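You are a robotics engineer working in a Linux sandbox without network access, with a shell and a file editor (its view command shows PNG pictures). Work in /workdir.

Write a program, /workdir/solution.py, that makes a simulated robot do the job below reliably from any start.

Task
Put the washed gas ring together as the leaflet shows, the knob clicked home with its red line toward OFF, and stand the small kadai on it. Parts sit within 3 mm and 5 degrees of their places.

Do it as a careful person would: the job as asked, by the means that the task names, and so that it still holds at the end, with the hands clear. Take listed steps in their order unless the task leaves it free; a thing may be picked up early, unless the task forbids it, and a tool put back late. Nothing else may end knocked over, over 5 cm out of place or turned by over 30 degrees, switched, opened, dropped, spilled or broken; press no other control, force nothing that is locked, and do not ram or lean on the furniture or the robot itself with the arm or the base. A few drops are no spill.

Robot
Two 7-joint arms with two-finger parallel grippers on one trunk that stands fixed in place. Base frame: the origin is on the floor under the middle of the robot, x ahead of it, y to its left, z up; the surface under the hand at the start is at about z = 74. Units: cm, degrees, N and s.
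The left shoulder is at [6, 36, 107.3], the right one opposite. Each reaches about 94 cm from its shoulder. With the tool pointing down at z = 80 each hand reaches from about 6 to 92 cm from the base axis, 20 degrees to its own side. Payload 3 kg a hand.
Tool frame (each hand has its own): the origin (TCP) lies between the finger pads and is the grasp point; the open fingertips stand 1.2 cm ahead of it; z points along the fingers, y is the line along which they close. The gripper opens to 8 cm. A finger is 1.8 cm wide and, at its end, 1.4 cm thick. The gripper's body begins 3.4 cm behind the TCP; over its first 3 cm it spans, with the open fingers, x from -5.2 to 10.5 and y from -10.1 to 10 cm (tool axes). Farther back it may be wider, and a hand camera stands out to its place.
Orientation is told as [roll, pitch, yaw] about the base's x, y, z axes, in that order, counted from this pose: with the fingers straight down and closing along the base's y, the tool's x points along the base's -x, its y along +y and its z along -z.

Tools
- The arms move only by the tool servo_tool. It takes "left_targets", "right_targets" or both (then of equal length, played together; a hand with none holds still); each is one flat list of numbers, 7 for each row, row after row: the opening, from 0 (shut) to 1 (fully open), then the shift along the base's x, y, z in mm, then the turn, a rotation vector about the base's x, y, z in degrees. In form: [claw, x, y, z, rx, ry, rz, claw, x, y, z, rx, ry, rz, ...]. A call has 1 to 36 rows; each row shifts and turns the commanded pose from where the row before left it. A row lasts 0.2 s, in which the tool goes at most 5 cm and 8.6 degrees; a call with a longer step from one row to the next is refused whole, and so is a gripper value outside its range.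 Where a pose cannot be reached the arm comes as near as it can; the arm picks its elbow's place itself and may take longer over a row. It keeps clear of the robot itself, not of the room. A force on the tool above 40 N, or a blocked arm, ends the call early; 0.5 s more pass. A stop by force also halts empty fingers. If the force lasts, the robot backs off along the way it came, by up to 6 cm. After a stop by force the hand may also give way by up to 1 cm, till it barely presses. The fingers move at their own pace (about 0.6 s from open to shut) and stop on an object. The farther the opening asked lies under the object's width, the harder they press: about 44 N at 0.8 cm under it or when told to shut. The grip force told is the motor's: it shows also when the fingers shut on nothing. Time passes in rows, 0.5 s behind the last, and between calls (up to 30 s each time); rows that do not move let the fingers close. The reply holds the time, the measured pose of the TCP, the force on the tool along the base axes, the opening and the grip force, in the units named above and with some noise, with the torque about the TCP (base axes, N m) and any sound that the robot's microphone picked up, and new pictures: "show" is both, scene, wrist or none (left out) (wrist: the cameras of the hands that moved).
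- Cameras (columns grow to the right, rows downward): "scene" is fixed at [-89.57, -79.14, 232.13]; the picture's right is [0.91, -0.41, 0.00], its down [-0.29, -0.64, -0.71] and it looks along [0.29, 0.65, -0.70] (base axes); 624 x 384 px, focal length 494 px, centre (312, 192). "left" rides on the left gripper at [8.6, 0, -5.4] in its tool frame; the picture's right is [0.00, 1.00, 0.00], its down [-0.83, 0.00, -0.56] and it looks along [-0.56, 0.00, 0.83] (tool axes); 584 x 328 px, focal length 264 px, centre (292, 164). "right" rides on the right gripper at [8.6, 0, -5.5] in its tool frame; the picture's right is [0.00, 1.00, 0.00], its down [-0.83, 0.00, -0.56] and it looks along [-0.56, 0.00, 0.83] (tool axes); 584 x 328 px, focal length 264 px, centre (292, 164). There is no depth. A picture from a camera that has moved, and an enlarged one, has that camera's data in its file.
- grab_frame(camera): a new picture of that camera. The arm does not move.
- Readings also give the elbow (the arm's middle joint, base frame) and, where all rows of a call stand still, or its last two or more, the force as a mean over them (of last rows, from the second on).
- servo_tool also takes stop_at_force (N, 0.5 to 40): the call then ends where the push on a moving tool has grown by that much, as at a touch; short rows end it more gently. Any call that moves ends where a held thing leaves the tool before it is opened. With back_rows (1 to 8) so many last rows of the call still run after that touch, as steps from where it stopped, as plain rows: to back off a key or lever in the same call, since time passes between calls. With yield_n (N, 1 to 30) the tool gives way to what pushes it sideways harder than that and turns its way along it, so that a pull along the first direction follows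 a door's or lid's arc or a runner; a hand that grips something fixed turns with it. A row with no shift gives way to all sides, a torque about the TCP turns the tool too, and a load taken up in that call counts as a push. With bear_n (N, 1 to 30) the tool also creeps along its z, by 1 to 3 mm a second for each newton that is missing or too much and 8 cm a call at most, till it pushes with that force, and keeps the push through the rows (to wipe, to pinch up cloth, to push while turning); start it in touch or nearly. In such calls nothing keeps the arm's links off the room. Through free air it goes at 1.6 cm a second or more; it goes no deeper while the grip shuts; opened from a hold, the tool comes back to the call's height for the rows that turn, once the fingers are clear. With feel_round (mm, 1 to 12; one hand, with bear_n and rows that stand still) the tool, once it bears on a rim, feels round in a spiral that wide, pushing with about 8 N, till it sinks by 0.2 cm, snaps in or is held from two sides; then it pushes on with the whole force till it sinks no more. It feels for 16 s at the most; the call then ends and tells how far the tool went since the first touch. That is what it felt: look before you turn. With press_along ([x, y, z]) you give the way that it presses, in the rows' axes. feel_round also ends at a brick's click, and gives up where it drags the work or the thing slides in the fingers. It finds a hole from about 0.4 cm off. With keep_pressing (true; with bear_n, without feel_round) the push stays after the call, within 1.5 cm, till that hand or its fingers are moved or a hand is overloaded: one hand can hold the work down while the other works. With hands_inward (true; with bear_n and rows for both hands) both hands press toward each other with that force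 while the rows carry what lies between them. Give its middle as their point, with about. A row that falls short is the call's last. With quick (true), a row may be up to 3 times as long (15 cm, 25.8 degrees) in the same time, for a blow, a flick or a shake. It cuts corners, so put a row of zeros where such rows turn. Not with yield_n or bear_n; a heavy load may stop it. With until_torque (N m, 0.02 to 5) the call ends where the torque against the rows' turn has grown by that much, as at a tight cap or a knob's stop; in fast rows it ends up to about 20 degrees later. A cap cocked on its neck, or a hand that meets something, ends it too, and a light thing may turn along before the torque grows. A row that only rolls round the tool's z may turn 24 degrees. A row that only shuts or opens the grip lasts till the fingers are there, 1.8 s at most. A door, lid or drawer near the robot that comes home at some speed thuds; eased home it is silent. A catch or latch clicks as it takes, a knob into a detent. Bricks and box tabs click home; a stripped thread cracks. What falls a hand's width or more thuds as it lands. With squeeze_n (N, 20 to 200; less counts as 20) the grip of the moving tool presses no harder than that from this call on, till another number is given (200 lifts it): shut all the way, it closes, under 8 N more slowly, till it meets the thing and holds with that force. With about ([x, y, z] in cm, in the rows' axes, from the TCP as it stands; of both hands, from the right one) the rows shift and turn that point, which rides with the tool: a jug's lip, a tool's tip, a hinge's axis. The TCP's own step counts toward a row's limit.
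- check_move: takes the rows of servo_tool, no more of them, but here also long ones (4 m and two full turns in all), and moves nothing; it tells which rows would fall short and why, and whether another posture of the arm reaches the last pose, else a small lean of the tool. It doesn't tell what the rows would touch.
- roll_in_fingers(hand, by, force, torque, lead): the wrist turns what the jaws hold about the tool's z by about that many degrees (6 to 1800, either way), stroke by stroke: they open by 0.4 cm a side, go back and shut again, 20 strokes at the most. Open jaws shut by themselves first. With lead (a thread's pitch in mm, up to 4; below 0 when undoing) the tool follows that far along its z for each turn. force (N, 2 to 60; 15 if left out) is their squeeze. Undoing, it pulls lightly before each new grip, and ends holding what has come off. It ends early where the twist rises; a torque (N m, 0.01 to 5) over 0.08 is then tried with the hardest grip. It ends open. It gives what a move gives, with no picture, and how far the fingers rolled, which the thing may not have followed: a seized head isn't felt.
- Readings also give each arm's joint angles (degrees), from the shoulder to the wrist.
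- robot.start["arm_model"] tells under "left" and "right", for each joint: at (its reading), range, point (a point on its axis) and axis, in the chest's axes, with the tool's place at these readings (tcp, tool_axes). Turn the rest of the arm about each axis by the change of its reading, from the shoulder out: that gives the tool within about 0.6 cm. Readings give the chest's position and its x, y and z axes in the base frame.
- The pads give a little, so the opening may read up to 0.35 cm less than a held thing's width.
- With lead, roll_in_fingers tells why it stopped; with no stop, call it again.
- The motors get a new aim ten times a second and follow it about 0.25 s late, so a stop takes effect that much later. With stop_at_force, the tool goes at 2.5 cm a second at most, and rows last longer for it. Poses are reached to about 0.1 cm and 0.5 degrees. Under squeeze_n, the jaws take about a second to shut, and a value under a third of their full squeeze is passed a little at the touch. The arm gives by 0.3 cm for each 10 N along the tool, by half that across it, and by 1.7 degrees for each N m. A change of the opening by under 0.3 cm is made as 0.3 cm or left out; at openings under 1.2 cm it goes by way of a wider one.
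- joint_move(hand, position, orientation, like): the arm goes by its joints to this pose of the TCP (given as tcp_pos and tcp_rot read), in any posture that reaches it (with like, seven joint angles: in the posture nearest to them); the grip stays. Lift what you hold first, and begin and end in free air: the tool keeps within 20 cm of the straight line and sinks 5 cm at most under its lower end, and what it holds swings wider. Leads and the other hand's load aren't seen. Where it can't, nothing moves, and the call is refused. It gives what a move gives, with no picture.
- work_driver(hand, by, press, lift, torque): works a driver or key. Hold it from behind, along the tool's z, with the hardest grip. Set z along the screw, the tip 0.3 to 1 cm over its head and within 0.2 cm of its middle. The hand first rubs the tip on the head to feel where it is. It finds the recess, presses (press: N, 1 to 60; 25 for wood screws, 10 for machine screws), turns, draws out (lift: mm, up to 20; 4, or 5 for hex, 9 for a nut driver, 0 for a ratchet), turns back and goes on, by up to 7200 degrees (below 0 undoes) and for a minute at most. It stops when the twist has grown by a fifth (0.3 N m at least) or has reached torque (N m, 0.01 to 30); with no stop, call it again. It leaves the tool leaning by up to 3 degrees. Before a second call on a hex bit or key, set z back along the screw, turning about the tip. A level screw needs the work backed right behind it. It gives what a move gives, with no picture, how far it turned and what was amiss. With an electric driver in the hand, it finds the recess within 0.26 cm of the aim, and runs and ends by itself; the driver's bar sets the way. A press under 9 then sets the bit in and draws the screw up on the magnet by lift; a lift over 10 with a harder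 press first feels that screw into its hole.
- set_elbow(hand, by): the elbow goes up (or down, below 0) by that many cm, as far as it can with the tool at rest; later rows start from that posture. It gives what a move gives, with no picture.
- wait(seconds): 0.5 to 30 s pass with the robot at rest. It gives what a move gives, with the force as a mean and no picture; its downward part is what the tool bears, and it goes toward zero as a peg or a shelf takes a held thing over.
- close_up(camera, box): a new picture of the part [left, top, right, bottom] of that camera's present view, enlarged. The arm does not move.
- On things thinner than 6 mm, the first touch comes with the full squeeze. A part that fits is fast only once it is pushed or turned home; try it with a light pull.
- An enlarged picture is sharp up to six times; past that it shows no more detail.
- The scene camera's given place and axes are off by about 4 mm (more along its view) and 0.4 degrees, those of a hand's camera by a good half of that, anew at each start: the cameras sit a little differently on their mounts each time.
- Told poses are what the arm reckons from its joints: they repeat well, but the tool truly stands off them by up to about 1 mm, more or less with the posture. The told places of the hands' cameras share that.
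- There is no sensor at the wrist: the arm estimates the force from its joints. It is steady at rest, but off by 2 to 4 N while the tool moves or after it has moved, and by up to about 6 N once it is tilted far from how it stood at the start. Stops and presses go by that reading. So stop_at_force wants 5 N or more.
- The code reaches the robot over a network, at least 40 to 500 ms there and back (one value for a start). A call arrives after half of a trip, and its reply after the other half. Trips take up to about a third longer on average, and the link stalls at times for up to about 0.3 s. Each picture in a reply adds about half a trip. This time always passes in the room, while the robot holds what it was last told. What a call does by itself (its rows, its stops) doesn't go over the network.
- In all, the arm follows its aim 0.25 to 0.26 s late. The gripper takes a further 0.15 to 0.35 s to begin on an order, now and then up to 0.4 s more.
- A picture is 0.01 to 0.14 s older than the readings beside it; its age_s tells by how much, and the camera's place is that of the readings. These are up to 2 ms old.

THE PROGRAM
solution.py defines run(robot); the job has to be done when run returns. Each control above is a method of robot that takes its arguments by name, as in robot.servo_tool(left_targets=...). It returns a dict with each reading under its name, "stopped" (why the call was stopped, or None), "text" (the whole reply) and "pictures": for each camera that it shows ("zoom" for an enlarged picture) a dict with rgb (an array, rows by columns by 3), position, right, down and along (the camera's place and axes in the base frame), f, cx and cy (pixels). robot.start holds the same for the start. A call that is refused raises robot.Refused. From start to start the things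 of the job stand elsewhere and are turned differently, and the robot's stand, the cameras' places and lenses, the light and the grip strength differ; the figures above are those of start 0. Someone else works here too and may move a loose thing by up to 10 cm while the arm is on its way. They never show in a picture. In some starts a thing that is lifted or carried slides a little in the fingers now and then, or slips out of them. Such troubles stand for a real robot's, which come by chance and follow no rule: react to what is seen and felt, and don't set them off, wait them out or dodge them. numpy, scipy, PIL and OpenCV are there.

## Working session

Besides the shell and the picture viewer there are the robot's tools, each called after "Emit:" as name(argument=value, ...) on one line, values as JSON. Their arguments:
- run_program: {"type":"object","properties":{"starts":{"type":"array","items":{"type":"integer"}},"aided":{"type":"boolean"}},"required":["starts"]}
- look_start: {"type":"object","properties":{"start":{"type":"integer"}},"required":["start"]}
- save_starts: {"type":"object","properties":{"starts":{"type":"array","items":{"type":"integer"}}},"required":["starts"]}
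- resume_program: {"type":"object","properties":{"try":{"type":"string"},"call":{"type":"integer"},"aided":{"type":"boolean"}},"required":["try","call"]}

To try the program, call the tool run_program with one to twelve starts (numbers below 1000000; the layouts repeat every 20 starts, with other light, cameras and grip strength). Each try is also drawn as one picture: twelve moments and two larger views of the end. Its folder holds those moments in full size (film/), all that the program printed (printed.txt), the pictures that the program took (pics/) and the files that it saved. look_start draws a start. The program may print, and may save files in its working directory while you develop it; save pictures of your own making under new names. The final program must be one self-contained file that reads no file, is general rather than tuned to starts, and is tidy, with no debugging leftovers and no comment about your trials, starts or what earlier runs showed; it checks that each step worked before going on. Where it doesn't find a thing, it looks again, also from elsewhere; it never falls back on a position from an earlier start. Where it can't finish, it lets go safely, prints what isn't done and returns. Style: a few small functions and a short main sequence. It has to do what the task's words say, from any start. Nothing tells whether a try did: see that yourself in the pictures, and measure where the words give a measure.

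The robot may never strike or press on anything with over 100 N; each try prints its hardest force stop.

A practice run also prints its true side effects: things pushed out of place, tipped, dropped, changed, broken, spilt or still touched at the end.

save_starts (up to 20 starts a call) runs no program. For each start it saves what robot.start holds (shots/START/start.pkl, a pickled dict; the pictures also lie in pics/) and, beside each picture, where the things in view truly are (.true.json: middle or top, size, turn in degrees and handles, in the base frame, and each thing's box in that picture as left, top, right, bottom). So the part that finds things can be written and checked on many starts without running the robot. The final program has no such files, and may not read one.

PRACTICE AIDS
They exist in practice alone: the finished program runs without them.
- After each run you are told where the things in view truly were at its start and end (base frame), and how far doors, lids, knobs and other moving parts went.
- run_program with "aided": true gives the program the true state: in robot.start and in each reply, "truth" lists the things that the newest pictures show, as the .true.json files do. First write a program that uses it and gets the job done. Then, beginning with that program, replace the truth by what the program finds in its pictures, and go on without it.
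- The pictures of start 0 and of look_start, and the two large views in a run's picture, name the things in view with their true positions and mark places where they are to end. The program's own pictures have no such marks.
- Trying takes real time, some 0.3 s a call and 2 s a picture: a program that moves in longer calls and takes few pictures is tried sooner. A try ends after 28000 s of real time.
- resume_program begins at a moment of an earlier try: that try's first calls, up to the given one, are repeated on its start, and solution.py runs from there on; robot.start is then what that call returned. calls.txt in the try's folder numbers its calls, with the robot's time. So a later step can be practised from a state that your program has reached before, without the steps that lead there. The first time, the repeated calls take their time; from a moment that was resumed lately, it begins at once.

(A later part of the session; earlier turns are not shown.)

```bash
cd /workdir && wc -l src/*.py && cat src/a_geometry.py src/b_things.py
```

```text
  112 src/a_geometry.py
  154 src/b_things.py
  142 src/c_vision.py
  143 src/d_hands.py
  159 src/e_table.py
  170 src/f_job.py
  880 total
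"""Put the gas ring together as the leaflet shows and stand the kadai on it.

Units are cm and degrees; a pose is a 4 x 4 matrix in the base frame. Things are
found by fitting their edges to the pictures of the hand cameras.
"""
from copy import copy
from itertools import product

import cv2
import numpy as np
from numpy.linalg import inv, norm
from scipy.optimize import least_squares
from scipy.spatial.transform import Rotation


# ---------------------------------------------------------------- geometry

def pose(x=0.0, y=0.0, z=0.0, roll=0.0, pitch=0.0, yaw=0.0):
    matrix = np.eye(4)
    matrix[:3, :3] = Rotation.from_euler("xyz", [roll, pitch, yaw], degrees=True).as_matrix()
    matrix[:3, 3] = x, y, z
    return matrix


def apply(matrix, points):
    return np.asarray(points) @ matrix[:3, :3].T + matrix[:3, 3]


def shifted(place, shifts):
    """The place moved by each of the shifts (base axes)."""
    places = np.tile(place, (len(shifts), 1, 1))
    places[:, :3, 3] += shifts
    return places


def raised(place, height):
    return pose(z=height) @ place


def upright(place):
    return pose(*place[:3, 3], yaw=yaw_of(place))


def distance(place, other):
    return norm(place[:3, 3] - other[:3, 3])


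def bearing_of(vector):
    return np.degrees(np.arctan2(vector[1], vector[0]))


def yaw_of(matrix):
    return bearing_of(matrix[:, 0])


def tilt_of(matrix):
    return np.degrees(np.arccos(np.clip(matrix[2, 2], -1, 1)))


def wrap(angle, period=360):
    return (angle + period / 2) % period - period / 2


def span(reach, step):
    return np.arange(-round(reach / step), round(reach / step) + 1) * step


def grid(xs, ys, zs=(0,)):
    return np.stack(np.meshgrid(xs, ys, zs), -1).reshape(-1, 3)


def ring(radius, z, x=0.0, y=0.0):
    """A level circle as an edge: an array of short strokes (n, 2, 3)."""
    count = int(np.clip(14 * radius, 12, 120))
    angle = np.linspace(0, 2 * np.pi, count, endpoint=False)[:, None] + [0, 0.01]
    return np.stack([x + radius * np.cos(angle), y + radius * np.sin(angle), z + 0 * angle], -1)


def line(start, end, count=8):
    """A straight edge as an array of short strokes (n, 2, 3)."""
    share = (np.arange(count)[:, None] + [0.5, 0.51]) / count
    return np.add(start, share[..., None] * np.subtract(end, start))


def copies(edges, count):
    """The edges repeated evenly round the z axis."""
    return np.vstack([apply(pose(yaw=360 * k / count), edges) for k in range(count)])


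def tube(inner, outer, bottom, top, x=0.0, y=0.0):
    return x, y, 0, 0, inner or -1, outer, bottom, top


def block(x0, x1, y0, y1, bottom, top):
    return (x0 + x1) / 2, (y0 + y1) / 2, abs(x1 - x0) / 2 - 0.1, abs(y1 - y0) / 2 - 0.1, -1, 0.1, bottom, top


def side_gap(solid, points):
    """How far the points lie outside the outline of a tube or block."""
    out = norm(np.maximum(abs(points[..., :2] - solid[:2]) - solid[2:4], 0), axis=-1)
    return np.maximum(out - solid[5], solid[4] - out)


def hidden(points, eye, solids, place, margin):
    """Which of the points the solids at this place hide from the eye."""
    points, eye = apply(inv(place), points), apply(inv(place), eye)
    behind = np.zeros(len(points), bool)
    for solid in np.array(solids):
        share = (np.linspace(*solid[6:], 7)[:, None] - points[:, 2]) / (eye[2] - points[:, 2])
        crossings = points + share[..., None] * (eye - points)
        behind |= ((side_gap(solid, crossings) < margin) & (share > 0.005) & (share < 1)).any(0)
    return behind


# ---------------------------------------------------------------- the things

TABLE_Z, PLATE_Z = 74.0, 80.0
TRAY_FLOOR, TRAY_RIM = 0.4, 1.3                 # over the table
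BURNER, SPINDLE = (12.59, 4.21), (0, -3.3)    # on the stove, from its red dot


def tint(rgb, weights, low, high):
    """From 0 to 1, how strongly a colour leans the given way, whatever its brightness."""
    return np.clip((np.log(rgb + 12) @ np.float32(weights) - low) / (high - low), 0, 1)


def red(rgb):
    return tint(rgb, (1, -1.5, 0.5), 0.25, 0.5)


def brass(rgb):
    return tint(rgb, (-0.7, 1.7, -1), 0.15, 0.3)


def tray_colour(rgb):
    return tint(rgb, (-1, 0.5, 0.5), 0.06, 0.2)


def plain(rgb):
    return 1 - np.maximum(brass(rgb), tray_colour(rgb))


class Shape:
    """A thing in its own frame: origin in the middle of its foot, z up."""

    def __init__(self, name, solids, circles, details=(), outline=(), colour=plain, patch=None, share=0.5, period=0):
        self.name = name
        self.bodies = [(solids, pose())]                    # tubes and blocks that hide what is behind them
        self.circles = circles                              # edges round the z axis
        self.sharp = np.array([*circles, *details])         # edges to measure by
        self.edges = np.array([*self.sharp, *outline])      # edges to know it by
        self.patch, self.colour, self.share = patch, colour, share      # points, a share of which have the colour
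        self.period = period                                # the turn after which it looks the same; 0 if round

    def bodies_at(self, place):
        return [(solids, place @ where) for solids, where in self.bodies]

    def attach(self, part, place):
        """From now on the part at this place counts as a piece of the shape."""
        self.bodies = self.bodies + part.bodies_at(place)
        if part is not DRIP_TRAY:       # it mirrors the things on it, which blurs its edges
            def joined(own, new):
                covered = hidden(own[:, 0], apply(place, (0, 0, 30)), *self.bodies[-1], 0)
                return np.vstack([own[~covered], apply(place, new)])

            self.sharp, self.edges = joined(self.sharp, part.sharp), joined(self.edges, part.edges)


def rings(*sizes, at=(0, 0)):
    return np.vstack([ring(radius, z, *at) for radius, z in sizes])


def loop(*corners, count=8):
    return np.vstack([line(a, b, count) for a, b in zip(corners, corners[1:])])


def rectangle(x, y, z):
    return copies(loop((x, -y, z), (x, y, z), (-x, y, z), count=36), 2)


def handle(side):
    """One edge of the tube that a handle of the kadai is bent from."""
    arms = [line((way * (2.37 + side), 9.2, 5.05), (way * (2.2 + side), 10.8, 5.62), 5) for way in (-1, 1)]
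    return np.vstack(arms + [line((-1.4, 11.4 + side, 5.8), (1.4, 11.4 + side, 5.8), 5)])


CASE = block(-3, 22.6, -7.4, 15.8, TABLE_Z - PLATE_Z, -0.3)
STOVE = Shape(
    "stove",
    [CASE, tube(0, 2.3, 0, 1.1, *BURNER), tube(0, 1.0, 1.2, 2.2, *BURNER), tube(0, 0.3, 0, 1.6, *SPINDLE)],
    rings((0.555, 0.03)),
    np.vstack([rings((2.3, 0), (2.08, 1.22), (0.646, 2.42), (0.646, 2.42), at=BURNER), rings((1.1, 0.29), at=SPINDLE)]),
    rectangle(12.8, 11.6, 0) + (9.85, 4.2, 0),
    colour=red, patch=ring(0.25, 0), period=360)
DRIP_TRAY = Shape(
    "drip tray",
    [tube(2.4, 2.9, 0.2, 1.05), tube(2.4, 7.0, 0, 0.2), tube(7.0, 7.55, 0.2, 0.95)],
    rings((7.56, 1.0), (2.38, 1.09), (3.1, 0.25)),
    patch=ring(5, 0.3)[::8])
BASE = Shape(
    "burner base",
    [tube(1.07, 2.7, 0.5, 1.6), tube(1.07, 1.85, 1.6, 2.1)],
    rings((1.058, 2.2), (1.695, 2.2), (1.85, 2.05), (1.85, 1.6), (2.695, 1.6), (2.695, 0.5)),
    patch=ring(2.3, 1.6)[::2])
FLAME_RING = Shape(
    "flame ring",
    [tube(1.92, 2.9, 0, 1.3)],
    rings((1.91, 1.3), (2.895, 1.3), (2.89, 0.02)),
    colour=brass, patch=ring(2.4, 1.3)[::2])
TOP = Shape(
    "burner top",
    [tube(0, 2.95, 0.6, 1.2)],
    rings((2.9, 1.23), (2.94, 0.6)),
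    patch=rings((1, 1.4), (2.4, 1.4))[::2])
POT_REST = Shape(
    "pot rest",
    [tube(7.75, 8.5, 0, 0.7), *[block(3.6 * way, 9.2 * way, -0.2, 0.2, 4.8, 6) for way in (-1, 1)],
     *[block(-0.2, 0.2, 3.6 * way, 9.2 * way, 4.8, 6) for way in (-1, 1)]],
    rings((7.74, 0.7), (8.49, 0.7)),
    copies(np.vstack([line((3.8, y, 5.98), (9, y, 5.98)) for y in (-0.185, 0.185)]), 4),
    patch=ring(8.15, 0.7)[::8], period=90)
KNOB = Shape(
    "knob",
    [tube(0, 1.9, 0, 0.48), tube(0, 1.48, 0.48, 2.2)],
    rings((1.89, 0), (1.89, 0.49), (1.53, 0.49), (1.39, 2.24)),
    np.vstack([line((0.1, y, 2.44), (1.25, y, 2.44), 12) for y in (-0.187, 0.187)]),
    colour=red, patch=copies(ring(0.8, 2.44)[:1], 24), share=0.06, period=360)
KADAI = Shape(
    "kadai",
    [tube(0, 8.6, 4, 5), tube(0, 8.1, 2.5, 4), tube(0, 7.2, 0.5, 2.5), block(-2.8, 2.8, -12, 12, 4.9, 5)],
    rings((8.47, 5.14), *[(8.665, 5.14)] * 3),       # the outer edge of its rim shows better and counts more
    copies(np.vstack([handle(-0.22), handle(0.22)]), 2),
    patch=ring(4, 0.2)[::8], period=180)


class Step:
    """One picture of the leaflet."""

    def __init__(self, part, seat, grips, width, opening, hover=8, peek=(0, 0, 8), press=0):
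        self.part = part
        self.seat = seat            # where it belongs, in the stove's frame
        self.grips = grips          # poses of the hand in the part's frame
        self.width = width          # what the fingers close on
        self.opening = opening      # how wide they come down
        self.hover = hover          # from how far back the hand sees the whole part
        self.peek = peek            # shift of the hand from where it sees the seat past the part
        self.press = press          # the most that it may be pushed with, if it clicks home


def grips_round(z):
    return [pose(z=z, yaw=yaw) for yaw in range(0, 360, 10)]


PRONG_GRIPS = [pose(yaw=yaw) @ pose(-6.5, 0, 5.4) for yaw in range(0, 360, 90)]
FLAT_GRIPS = [pose(z=1.95, yaw=yaw) for yaw in np.arange(22.5, 360, 45)]
WALL_GRIPS = [pose(yaw=side + way * yaw) @ pose(0, 7.84, 3.5, roll=-19) @ pose(yaw=90 - 90 * way)
              for side, way, yaw in product((90, 270), (1, -1), (-56.25, -33.75, -11.25, 11.25))]
STEPS = [
    Step(DRIP_TRAY, pose(*BURNER), grips_round(1.7), 5.55, 8, peek=(-5.5, 0, 5)),
    Step(BASE, pose(*BURNER, 1.2), grips_round(1.7), 5.3, 6.8),
    Step(FLAME_RING, pose(*BURNER, 2.8), grips_round(1.5), 5.75, 7.1),
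    Step(TOP, pose(*BURNER, 3.5), grips_round(1.7), 5.8, 7.2),
    Step(POT_REST, pose(*BURNER, yaw=45), PRONG_GRIPS, 0.4, 2.8),
    Step(KNOB, pose(*SPINDLE, 0.3, yaw=90), FLAT_GRIPS, 2.7, 4.8, press=34),
    Step(KADAI, pose(*BURNER, 6), WALL_GRIPS, 0.3, 2.8, hover=15, peek=(4, 0, 6)),
]
```

```bash
cd /workdir && cat src/c_vision.py
```

```text
# ---------------------------------------------------------------- seeing

RANDOM = np.random.default_rng(0)


class Picture:
    """One picture together with the pose of the camera that took it."""

    def __init__(self, data, camera):
        self.camera, self.rgb = camera, data["rgb"].astype(np.float32)
        self.f, self.centre = data["f"], np.array([data["cx"], data["cy"]]) - 0.5
        self.soft = cv2.GaussianBlur(np.sqrt(self.rgb), (0, 0), 1.0)
        gx, gy = np.gradient(self.soft, axis=(1, 0))
        xx, yy, xy = (gx * gx).sum(2), (gy * gy).sum(2), (gx * gy).sum(2)
        self.grain = cv2.GaussianBlur(np.dstack([xx - yy, 2 * xy]) / (xx + yy + 0.04)[..., None], (0, 0), 1.0)

    def pixels(self, points):
        seen = apply(inv(self.camera), points)
        return self.centre + self.f * seen[..., :2] / np.maximum(seen[..., 2:], 0.1)

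    def on_level(self, pixels, z):
        """The points at height z that these pixels show."""
        rays = np.c_[(pixels - self.centre) / self.f, np.ones(len(pixels))] @ self.camera[:3, :3].T
        return self.camera[:3, 3] + rays * (z - self.camera[2, 3]) / np.minimum(rays[:, 2:], -0.1)

    def shows(self, points, margin=4):
        pixels = self.pixels(points)
        return ((pixels > margin) & (pixels < np.array(self.rgb.shape[1::-1]) - margin)).all(-1)

    def pixel_size(self, place):
        return norm(place[:3, 3] - self.camera[:3, 3]) / self.f

    def traces(self, points, places):
        """Columns and rows at which the points of a thing show, for each of many places of it."""
        seen = np.float32(inv(self.camera)[:3] @ places) @ np.float32(np.c_[points, np.ones(len(points))].T)
        scale = np.float32(self.f) / np.maximum(seen[:, 2], 0.1)
        return seen[:, 0] * scale + np.float32(self.centre[0]), seen[:, 1] * scale + np.float32(self.centre[1])

    def agreement(self, edges, places, shape=None):
        """For each place, how well the picture shows these edges, and the shape's colour if given (1 at best)."""
        scores, colours = [], shape and shape.colour(self.rgb) / shape.share
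        for some in np.array_split(places, len(places) // 2000 + 1):
            (u, v), (u1, v1) = self.traces(edges[:, 0], some), self.traces(edges[:, 1], some)
            a, b, grain = u1 - u, v1 - v, cv2.remap(self.grain, u, v, cv2.INTER_LINEAR)
            score = (((b * b - a * a) * grain[..., 0] - 2 * a * b * grain[..., 1]) / (a * a + b * b + 1e-9)).mean(1)
            if shape:
                colour = cv2.remap(colours, *self.traces(shape.patch[:, 0], some), cv2.INTER_LINEAR).mean(1)
                score *= 0.2 + 0.8 * np.minimum(colour, 1)
            scores.append(score)
        return np.concatenate(scores)

    def visible(self, edges, shape, place, others):
        """Those of the shape's edges that are in view; others are the bodies of other things."""
        points = apply(place, edges[:, 0])
        clear = self.shows(points)
        for bodies, margin in ((shape.bodies_at(place), -0.03), (others, 0.15)):
            for body in bodies:
                clear &= ~hidden(points, self.camera[:3, 3], *body, margin)
        return edges[clear]

    def nearest_edges(self, strokes, reach):
        """For each stroke, the strongest edge within reach pixels across it: pixel, normal, weight."""
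        start, end = self.pixels(strokes).transpose(1, 0, 2)
        normal = (end - start)[:, ::-1] * [1, -1] / norm(end - start, axis=1)[:, None]
        steps = span(reach + 1, 0.5)
        across = (start[:, None] + steps[:, None] * normal[:, None]).astype(np.float32)
        profile = cv2.remap(self.soft, across, None, cv2.INTER_LINEAR, borderMode=cv2.BORDER_REPLICATE)
        slope, steps = norm(profile[:, 2:] - profile[:, :-2], axis=2), steps[2:-2]
        before, here, after = slope[:, :-2], slope[:, 1:-1], slope[:, 2:]
        peaks = here * (here > before) * (here >= after)
        best = np.arange(len(start)), (np.sqrt(peaks) * np.exp(-(steps / reach) ** 2)).argmax(1)
        fine = 0.25 * (before - after)[best] / np.minimum((before - 2 * here + after)[best], -1e-6)
        offset = steps[best[1]] + np.clip(fine, -0.25, 0.25)
        return start + offset[:, None] * normal, normal, np.clip(peaks[best] / 0.3, 0, 1)

    def climb(self, edges, guess, spread, pivot=None):
        """The pose that agrees best with the picture, out of many drawn ever closer round the best so far.

        The spread tells how far it may be shifted along and turned about the axes of the pivot (or its own).
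        """
        pivot, places = guess if pivot is None else pivot, guess[None]
        for scale, count in ((1, 20000), (0.3, 6000), (0.1, 4000)):
            changes = RANDOM.normal(size=(count, 6)) * spread * scale * RANDOM.uniform(0.3, 1.2, (count, 1)) ** 2
            moves = shifted(pose(), changes[:, :3])
            moves[:, :3, :3] = Rotation.from_rotvec(changes[:, 3:], degrees=True).as_matrix()
            places = pivot @ moves @ inv(pivot) @ places[RANDOM.integers(len(places), size=count)]
            scores = self.agreement(edges, places) - 0.05 * norm(places[:, :3, 3] - guess[:3, 3], axis=1)
            places = places[np.argsort(scores)[-40:]]
        return places[-1]

    def fit(self, edges, guess, slack, pivot=None):
        """The pose close to the guess that lays the edges on the picture; the slack is told like a spread."""
        pivot = guess if pivot is None else pivot
        edges, change = apply(inv(pivot) @ guess, edges), np.zeros(6)
        for reach in (4, 3, 2):
            found, normal, weight = self.nearest_edges(apply(pivot @ pose(*change), edges), reach)

            def misfit(change):
                miss = weight * ((self.pixels(apply(pivot @ pose(*change), edges[:, 0])) - found) * normal).sum(1)
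                return np.r_[miss / np.sqrt(np.hypot(1, miss * 5 / reach)), change / slack]

            change = least_squares(misfit, change, method="lm", max_nfev=60).x
        return pivot @ pose(*change) @ inv(pivot) @ guess


def likely_places(picture, shape, places):
    """The few places that agree best with the picture, at least 2 cm apart."""
    if not len(places):
        return []
    rough = picture.agreement(shape.circles[::len(shape.circles) // 12], places, shape)
    places = places[np.argsort(rough)[-4000:]]
    scores, best = picture.agreement(shape.circles, places, shape), []
    while len(best) < 5 and scores.max() > 0.15:
        best.append(places[scores.argmax()])
        scores[norm(places[:, :2, 3] - best[-1][:2, 3], axis=1) < 2] = 0
    return best


def best_turn(picture, shape, place):
    if not shape.period:
        return place
    places = place @ np.array([pose(yaw=yaw) for yaw in span(shape.period / 2, shape.period / 600)])
    return places[picture.agreement(shape.edges, places, shape).argmax()]


def measure(picture, shape, guess, others, slack, spread=None, pivot=None, least=0.1):
    """A score for how well the picture shows the shape about the guess, and its pose there."""
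    edges = picture.visible(shape.edges, shape, guess, others)
    if spread and len(edges) >= 10:
        guess = picture.climb(edges, guess, spread, pivot)
    edges = picture.visible(shape.sharp, shape, guess, others)
    if len(edges) < max(10, least * len(shape.sharp)):
        return 0, guess
    place = picture.fit(edges, guess, slack, pivot)
    by_colour = len(picture.visible(shape.patch, shape, place, others)) > 0.7 * len(shape.patch)
    return picture.agreement(edges, place[None], shape if by_colour else None)[0], place


def best_of(sightings):
    return max(sightings, key=lambda sighting: sighting[0], default=(0, None))
```

```bash
cd /workdir && cat src/d_hands.py src/e_table.py
```

```text
# ---------------------------------------------------------------- the hands
# A hand's frame has its origin at the TCP, z toward the wrist and the camera on the side of -x.

CAMERA_MOUNT = pose(-8.55, 0, 5.44, pitch=-34.2) @ pose(roll=180, yaw=90)
FINGER_EDGES = np.vstack([line(ends[:3], ends[3:], 14) for ends in [
    (-0.857, 1.405, -1.037, -0.85, 1.424, 0.333), (-0.833, 0.944, -0.995, -0.84, 0.943, 0.322),
    (-0.862, 0.8, 0.477, 0.648, 0.798, 0.483), (0.814, 0.654, 0.493, 0.783, -0.064, 0.488),
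    (0.896, 0.004, 0.51, 0.913, 0.001, -0.263), (-0.747, 0.827, -1.158, -0.719, 0.016, -1.161),
    (-0.85, 1.541, 0.446, -0.94, 2.107, 1.425), (0.941, 0.808, 0.481, 0.981, 1.054, 0.908)]])
BODY = [block(-2.2, 2.2, -10.3, 10.3, 3.4, 11), block(-11.2, -2, -1.9, 1.9, 4.9, 10), block(2, 5.4, -1.9, 1.9, 4.6, 9)]
SHOULDER, ARM_REACH, STIFFNESS = (6, 36, 107.3), 70, 33


def fingers(width):
    return [block(-1, 1, side * (width / 2 + inner), side * (width / 2 + outer), bottom, top) for side in (-1, 1)
            for inner, outer, bottom, top in ((0, 1.5, -1.2, 0.5), (0.7, 2.7, 0.5, 3.5))]


class Setback(Exception):
    """Something did not go as meant; the step may be tried again."""


class Hand:
    def __init__(self, robot, name):
        self.robot, self.name = robot, name
        self.side = 1 if name == "left" else -1
        self.shoulder = np.multiply(SHOULDER, (1, self.side, 1))
        self.read(robot.start)
        self.opening, self.mount = self.width, CAMERA_MOUNT
        self.taken_from = None      # while it holds a part: its pose as it took it
        self.calibrate(robot.start["pictures"][name])

    def read(self, reply):
        self.pose = pose(*reply[self.name + "_tcp_pos"], *reply[self.name + "_tcp_rot"])
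        self.force = np.array(reply[self.name + "_force"])
        self.width = reply[self.name + "_grip_width"]
        return reply

    def calibrate(self, data):
        """Finds where the camera truly sits from how it sees the fingers."""
        edges = FINGER_EDGES + [0, self.width / 2, 0]
        edges = np.vstack([edges, edges * [1, -1, 1]])
        picture, shifts = Picture(data, self.mount), grid(span(0.8, 0.05), span(0.8, 0.05), span(1, 0.1))
        places = shifted(pose(), shifts @ self.mount[:3, :3].T)
        guess = places[picture.agreement(edges, places).argmax()]
        self.mount = inv(picture.fit(edges, guess, (0.3, 0.3, 0.3, 0.05, 0.05, 0.5), self.mount)) @ self.mount

    def bearing(self, place):
        """The yaw at which the wrist is in the middle of its range there."""
        return bearing_of(place[:2, 3] - self.shoulder[:2]) - 45 * self.side

    def twist(self, place):
        return wrap(yaw_of(place) - self.bearing(place))

    def stretch(self, place):
        """The distance from the shoulder to the wrist."""
        x, y, z = apply(place, (0, 0, 20.7)) - self.shoulder
        return np.hypot(np.hypot(x, y) - 8.8, z)

    def figures(self, place):
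        roll, pitch, _ = Rotation.from_matrix(place[:3, :3]).as_euler("xyz", degrees=True)
        return np.r_[place[:3, 3], roll, pitch, self.bearing(place) + self.twist(place)]

    def rows(self, start, end, shares):
        """Rows through these shares of the way, turning as the wrist's range allows."""
        start, end = self.figures(start), self.figures(end)
        way = [pose(*(start + share * (end - start))) for share in shares]
        return [[self.opening / 8, *10 * (b[:3, 3] - a[:3, 3]),
                 *Rotation.from_matrix(b[:3, :3] @ a[:3, :3].T).as_rotvec(degrees=True)] for a, b in zip(way, way[1:])]

    def targets(self, rows):
        return {self.name + "_targets": np.ravel(rows).tolist()}

    def can_reach(self, places):
        rows = [row for a, b in zip([self.pose, *places], places) for row in self.rows(a, b, np.linspace(0, 1, 4))]
        return "every row is in reach" in self.robot.check_move(**self.targets(rows))["text"]

    def play(self, rows, **options):
        for first in range(0, len(rows), 36):
            reply = self.read(self.robot.servo_tool(**self.targets(rows[first:first + 36]), **options))
            if self.taken_from is not None and (self.width < 0.15 or "left the tool" in (reply["stopped"] or "")):
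                self.taken_from = None
                raise Setback("the part has slipped out of the fingers")
            if reply["stopped"]:
                break
        return reply

    def move(self, target, pace=3.0):
        """Goes smoothly through free air, at about pace cm a row."""
        change = self.figures(target) - self.figures(self.pose)
        time = np.linspace(0, 1, 3 + int(max(norm(change[:3]) / pace, abs(change[3:]).sum() / 5.4)))
        reply = self.play(self.rows(self.pose, target, [*(time * time * (3 - 2 * time)), 1]))
        if reply["stopped"] or distance(self.pose, target) > 1.5:
            raise Setback(f"the {self.name} hand did not arrive: {reply['stopped'] or 'out of reach'}")

    def travel(self, target, height):
        """Goes up to the height, over to the target and down to it; a short way it goes straight."""
        change = self.figures(target) - self.figures(self.pose)
        if norm(change[:2]) > 2 or abs(change[3:]).sum() > 15:
            if self.pose[2, 3] < height - 1:
                self.move(raised(self.pose, height - self.pose[2, 3]))
            if target[2, 3] < height - 1:
                self.move(raised(target, height - target[2, 3]))
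        self.move(target)

    def feel(self, target, pace, short=0.0):
        """Goes down slowly, stopping at a touch; says whether it got to within short of the target."""
        for _ in range(3):
            count = 2 + int(distance(self.pose, target) / pace)
            stopped = self.play(self.rows(self.pose, target, np.linspace(0, 1, count)), stop_at_force=7)["stopped"]
            if not stopped or self.pose[2, 3] - target[2, 3] < short:
                break
        return self.pose[2, 3] - target[2, 3] < short

    def open_to(self, opening):
        self.opening = opening
        self.play([[opening / 8, 0, 0, 0, 0, 0, 0]] * 2)

    def let_go(self, opening, back):
        """Opens the fingers and draws them back along their length."""
        self.taken_from = None
        self.open_to(opening)
        self.move(self.pose @ pose(z=3), pace=0.7)
        self.move(self.pose @ pose(z=back - 3))

    def look(self):
        return Picture(self.robot.grab_frame(camera=self.name)["pictures"][self.name], self.pose @ self.mount)

    def close_up(self, picture, points):
        """An enlarged picture of where these points show."""
        pixels, size = picture.pixels(points), np.array(picture.rgb.shape[1::-1])
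        middle = (pixels.min(0) + pixels.max(0)) / 2
        half = size / 2 * np.clip(((np.ptp(pixels, axis=0) + 30) / size).max(), 0.3, 1)
        middle = np.clip(middle, half, size - half)
        box = np.r_[middle - half, middle + half].round().astype(int).tolist()
        return Picture(self.robot.close_up(camera=self.name, box=box)["pictures"]["zoom"], picture.camera)

    def park(self):
        place = pose(34, 56 * self.side, 110)
        if distance(self.pose, place) > 3:
            self.travel(place, 102)


# ---------------------------------------------------------------- what is where

SEEN = 0.45
VIEWPOINTS = [{"left": (53, 42), "right": (53, -14)}, {"left": (68, 30), "right": (66, -8)},
              {"left": (40, 20), "right": (42, -34)}, {"left": (58, 60), "right": (64, -34)}]
SEARCH_ORDER = [POT_REST, DRIP_TRAY, KADAI, FLAME_RING, KNOB, BASE, TOP]
LEVEL = (0.5, 0.5, 0.01, 0.02, 0.02, 0.5)
SHIFTED = (0.5, 0.5, 0.01, 0.02, 0.02, 0.02)
FREE = (0.3, 0.3, 0.3, 1, 1, 2)
HELD = (0.2, 0.04, 0.2, 0.3, 1, 0.3)
SPREAD = {LEVEL: (0.6, 0.6, 0, 0, 0, 0.3), FREE: (0.8, 0.8, 0.3, 3, 3, 4), HELD: (0.7, 0.1, 0.8, 0.6, 10, 0.5)}


class Table:
    """The places of the stove and the loose parts, as last seen."""

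    def __init__(self):
        self.stove, self.places, self.trays = copy(STOVE), {}, []

    def seat(self, step, like):
        """The pose of the part on its seat, turned as nearly like this place as the leaflet allows."""
        seat = self.places[self.stove] @ step.seat
        turn = yaw_of(like) - yaw_of(seat)
        return upright(seat @ pose(yaw=turn - wrap(turn, step.part.period) if step.part.period else turn))

    def mark_fitted(self, step):
        self.stove.attach(step.part, inv(self.places[self.stove]) @ self.seat(step, self.places.pop(step.part)))

    def in_the_way(self, shape, hand):
        """All that may hide the shape from the hand's camera."""
        bodies = [body for other, place in self.places.items() if other is not shape for body in other.bodies_at(place)]
        return bodies + [(fingers(hand.width), hand.pose)]

    def obstacles(self, shape):
        """Points on the edges of all but the shape."""
        things = [apply(place, other.edges[:, 0]) for other, place in self.places.items() if other is not shape]
        rims = [apply(place, rectangle(x - inset, y - inset, TRAY_RIM)[:, 0])
                for place, x, y in self.trays for inset in (0, 0.6)]
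        return np.vstack(things + rims)

    def top(self, but=None):
        """The height of the highest thing."""
        return self.obstacles(but)[:, 2].max()

    def level(self, points):
        """The height of what a thing would stand on at these points."""
        level = np.full(len(points), TABLE_Z)
        for place, x, y in self.trays:
            level[(abs(apply(inv(place), points)[:, :2]) < (x, y)).all(1)] = TABLE_Z + TRAY_FLOOR
        if self.stove in self.places:
            level[side_gap(np.array(CASE), apply(inv(self.places[self.stove]), points)) < 0] = PLATE_Z
        return level

    def standing_places(self, picture, shape, middle, reach):
        """Places in view, round the middle, where the shape could stand on the table or on the stove."""
        steps = span(reach, min(1.6 * picture.pixel_size(pose(*middle, TABLE_Z)), 0.3))
        points = grid(steps, steps) + (*middle, 0)
        points[:, 2] = PLATE_Z if shape is self.stove else self.level(points)
        return shifted(pose(), points[picture.shows(points)])

    def taken(self, shape, place):
        """Whether the middle of another thing is there."""
        middles = [apply(where, (*BURNER, 0) if other is self.stove else (0, 0, 0))
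                   for other, where in self.places.items() if other is not shape]
        return any(norm(middle[:2] - place[:2, 3]) < 3 for middle in middles)

    def search(self, hand, picture, shape, middle, reach):
        """The best sighting of the shape standing within reach of the middle."""
        places = self.standing_places(picture, shape, middle, reach)
        guesses = [best_turn(picture, shape, place) for place in likely_places(picture, shape, places)
                   if not self.taken(shape, place)]
        return best_of(measure(picture, shape, guess, self.in_the_way(shape, hand), LEVEL, least=0.55) for guess in guesses)

    def survey(self, hands, parts):
        """Looks for the stove and the parts from above, from further places as long as one is missing."""
        self.places = {shape: place for shape, place in self.places.items() if shape is self.stove}
        missing, views = [self.stove, *sorted(parts, key=SEARCH_ORDER.index)], []
        for viewpoints in VIEWPOINTS:
            for hand in hands:
                if hand.pose[2, 3] < 102:
                    hand.park()
            for hand in hands:
                hand.opening = 8
                hand.travel(pose(*viewpoints[hand.name], 113.5, pitch=25), 110)
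            pictures = [hand.look() for hand in hands]
            views += pictures
            if len(self.trays) < 2:
                self.trays = find_trays(views)
            for shape in list(missing):
                score, place = best_of(self.search(hand, picture, shape, picture.camera[:2, 3], 50)
                                       for hand, picture in zip(hands, pictures))
                if score > SEEN:
                    self.places[shape] = place
                    missing.remove(shape)
            if not missing:
                break

    def sharpen(self, hand, picture, shape, guess, slack, pivot=None):
        """Measures the shape once more, in an enlarged picture."""
        others = self.in_the_way(shape, hand)
        edges = picture.visible(shape.sharp, shape, guess, others)
        enlarged = hand.close_up(picture, apply(guess, edges[:, 0]))
        edges = enlarged.visible(edges, shape, guess, others)
        place = enlarged.fit(edges, guess, slack, pivot)
        self.places[shape] = enlarged.fit(edges, upright(place), LEVEL) if slack is FREE and tilt_of(place) < 2.5 else place
        return self.places[shape]

    def refine(self, hand, picture, shape, slack=FREE):
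        """Measures the shape anew where it was; says whether it is there."""
        before, others = self.places[shape], self.in_the_way(shape, hand)
        guesses = [before] if shape is self.stove or not shape.period else [before, best_turn(picture, shape, before)]
        score, place = best_of(measure(picture, shape, guess, others, slack, spread)
                               for guess in guesses for spread in (None, SPREAD[slack]))
        if score > SEEN:
            self.sharpen(hand, picture, shape, place, slack)
        return score > SEEN

    def find_again(self, hand, picture, shape, slack=FREE):
        """Measures the shape anew where it was, or else near there."""
        if not self.refine(hand, picture, shape, slack):
            score, place = self.search(hand, picture, shape, self.places[shape][:2, 3], 12)
            if score < SEEN:
                raise Setback(f"the {shape.name} is not where it was")
            self.sharpen(hand, picture, shape, place, slack)
        return self.places[shape]

    def find_seat(self, hand, picture, step, like):
        """Measures the stove anew; gives the part's pose on its seat."""
        stove = self.find_again(hand, picture, self.stove, LEVEL)
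        edges = picture.visible(STOVE.sharp, self.stove, stove, self.in_the_way(self.stove, hand))
        if step.press and len(edges) > 10:      # for a close fit only the stove's own edges are true enough
            self.places[self.stove] = hand.close_up(picture, apply(stove, edges[:, 0])).fit(edges, stove, SHIFTED)
        return self.seat(step, like)

    def find_in_hand(self, hand, picture, shape, held):
        """The pose of the part in the hand, which may have slid from where it was held."""
        others = self.in_the_way(shape, hand)
        score, place = best_of(measure(picture, shape, hand.pose @ held, others, HELD, spread, hand.pose)
                               for spread in (None, SPREAD[HELD]))
        if score < SEEN:
            raise Setback(f"the {shape.name} is not seen in the hand")
        now = inv(self.sharpen(hand, picture, shape, place, HELD, hand.pose)) @ hand.pose
        if shape is KADAI:      # its handles may be out of view, but the fingers stay on the same spot of its wall
            now = pose(yaw=bearing_of(inv(held)[:2, 3]) - bearing_of(now[:2, 3])) @ now
        return inv(now)


def find_trays(pictures):
    """The drying trays: the pose of each, half its length and half its width."""
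    xs, ys = np.arange(10, 100, 0.25), np.arange(-70, 95, 0.25)
    points = grid(xs, ys, [TABLE_Z + TRAY_RIM]).reshape(len(ys), len(xs), 3)
    mask = np.max([cv2.remap(tray_colour(picture.rgb), np.float32(picture.pixels(points)), None, cv2.INTER_LINEAR)
                   for picture in pictures], axis=0) > 0.6
    mask = cv2.morphologyEx(np.uint8(mask), cv2.MORPH_OPEN, np.ones((3, 3)))
    boxes = [cv2.minAreaRect(np.float32(points[contour[:, 0, 1], contour[:, 0, 0], :2]))
             for contour in cv2.findContours(mask, cv2.RETR_EXTERNAL, cv2.CHAIN_APPROX_SIMPLE)[0]]
    return [(pose(*middle, TABLE_Z, yaw=angle), size[0] / 2, size[1] / 2) for middle, size, angle in boxes if min(size) > 15]
```

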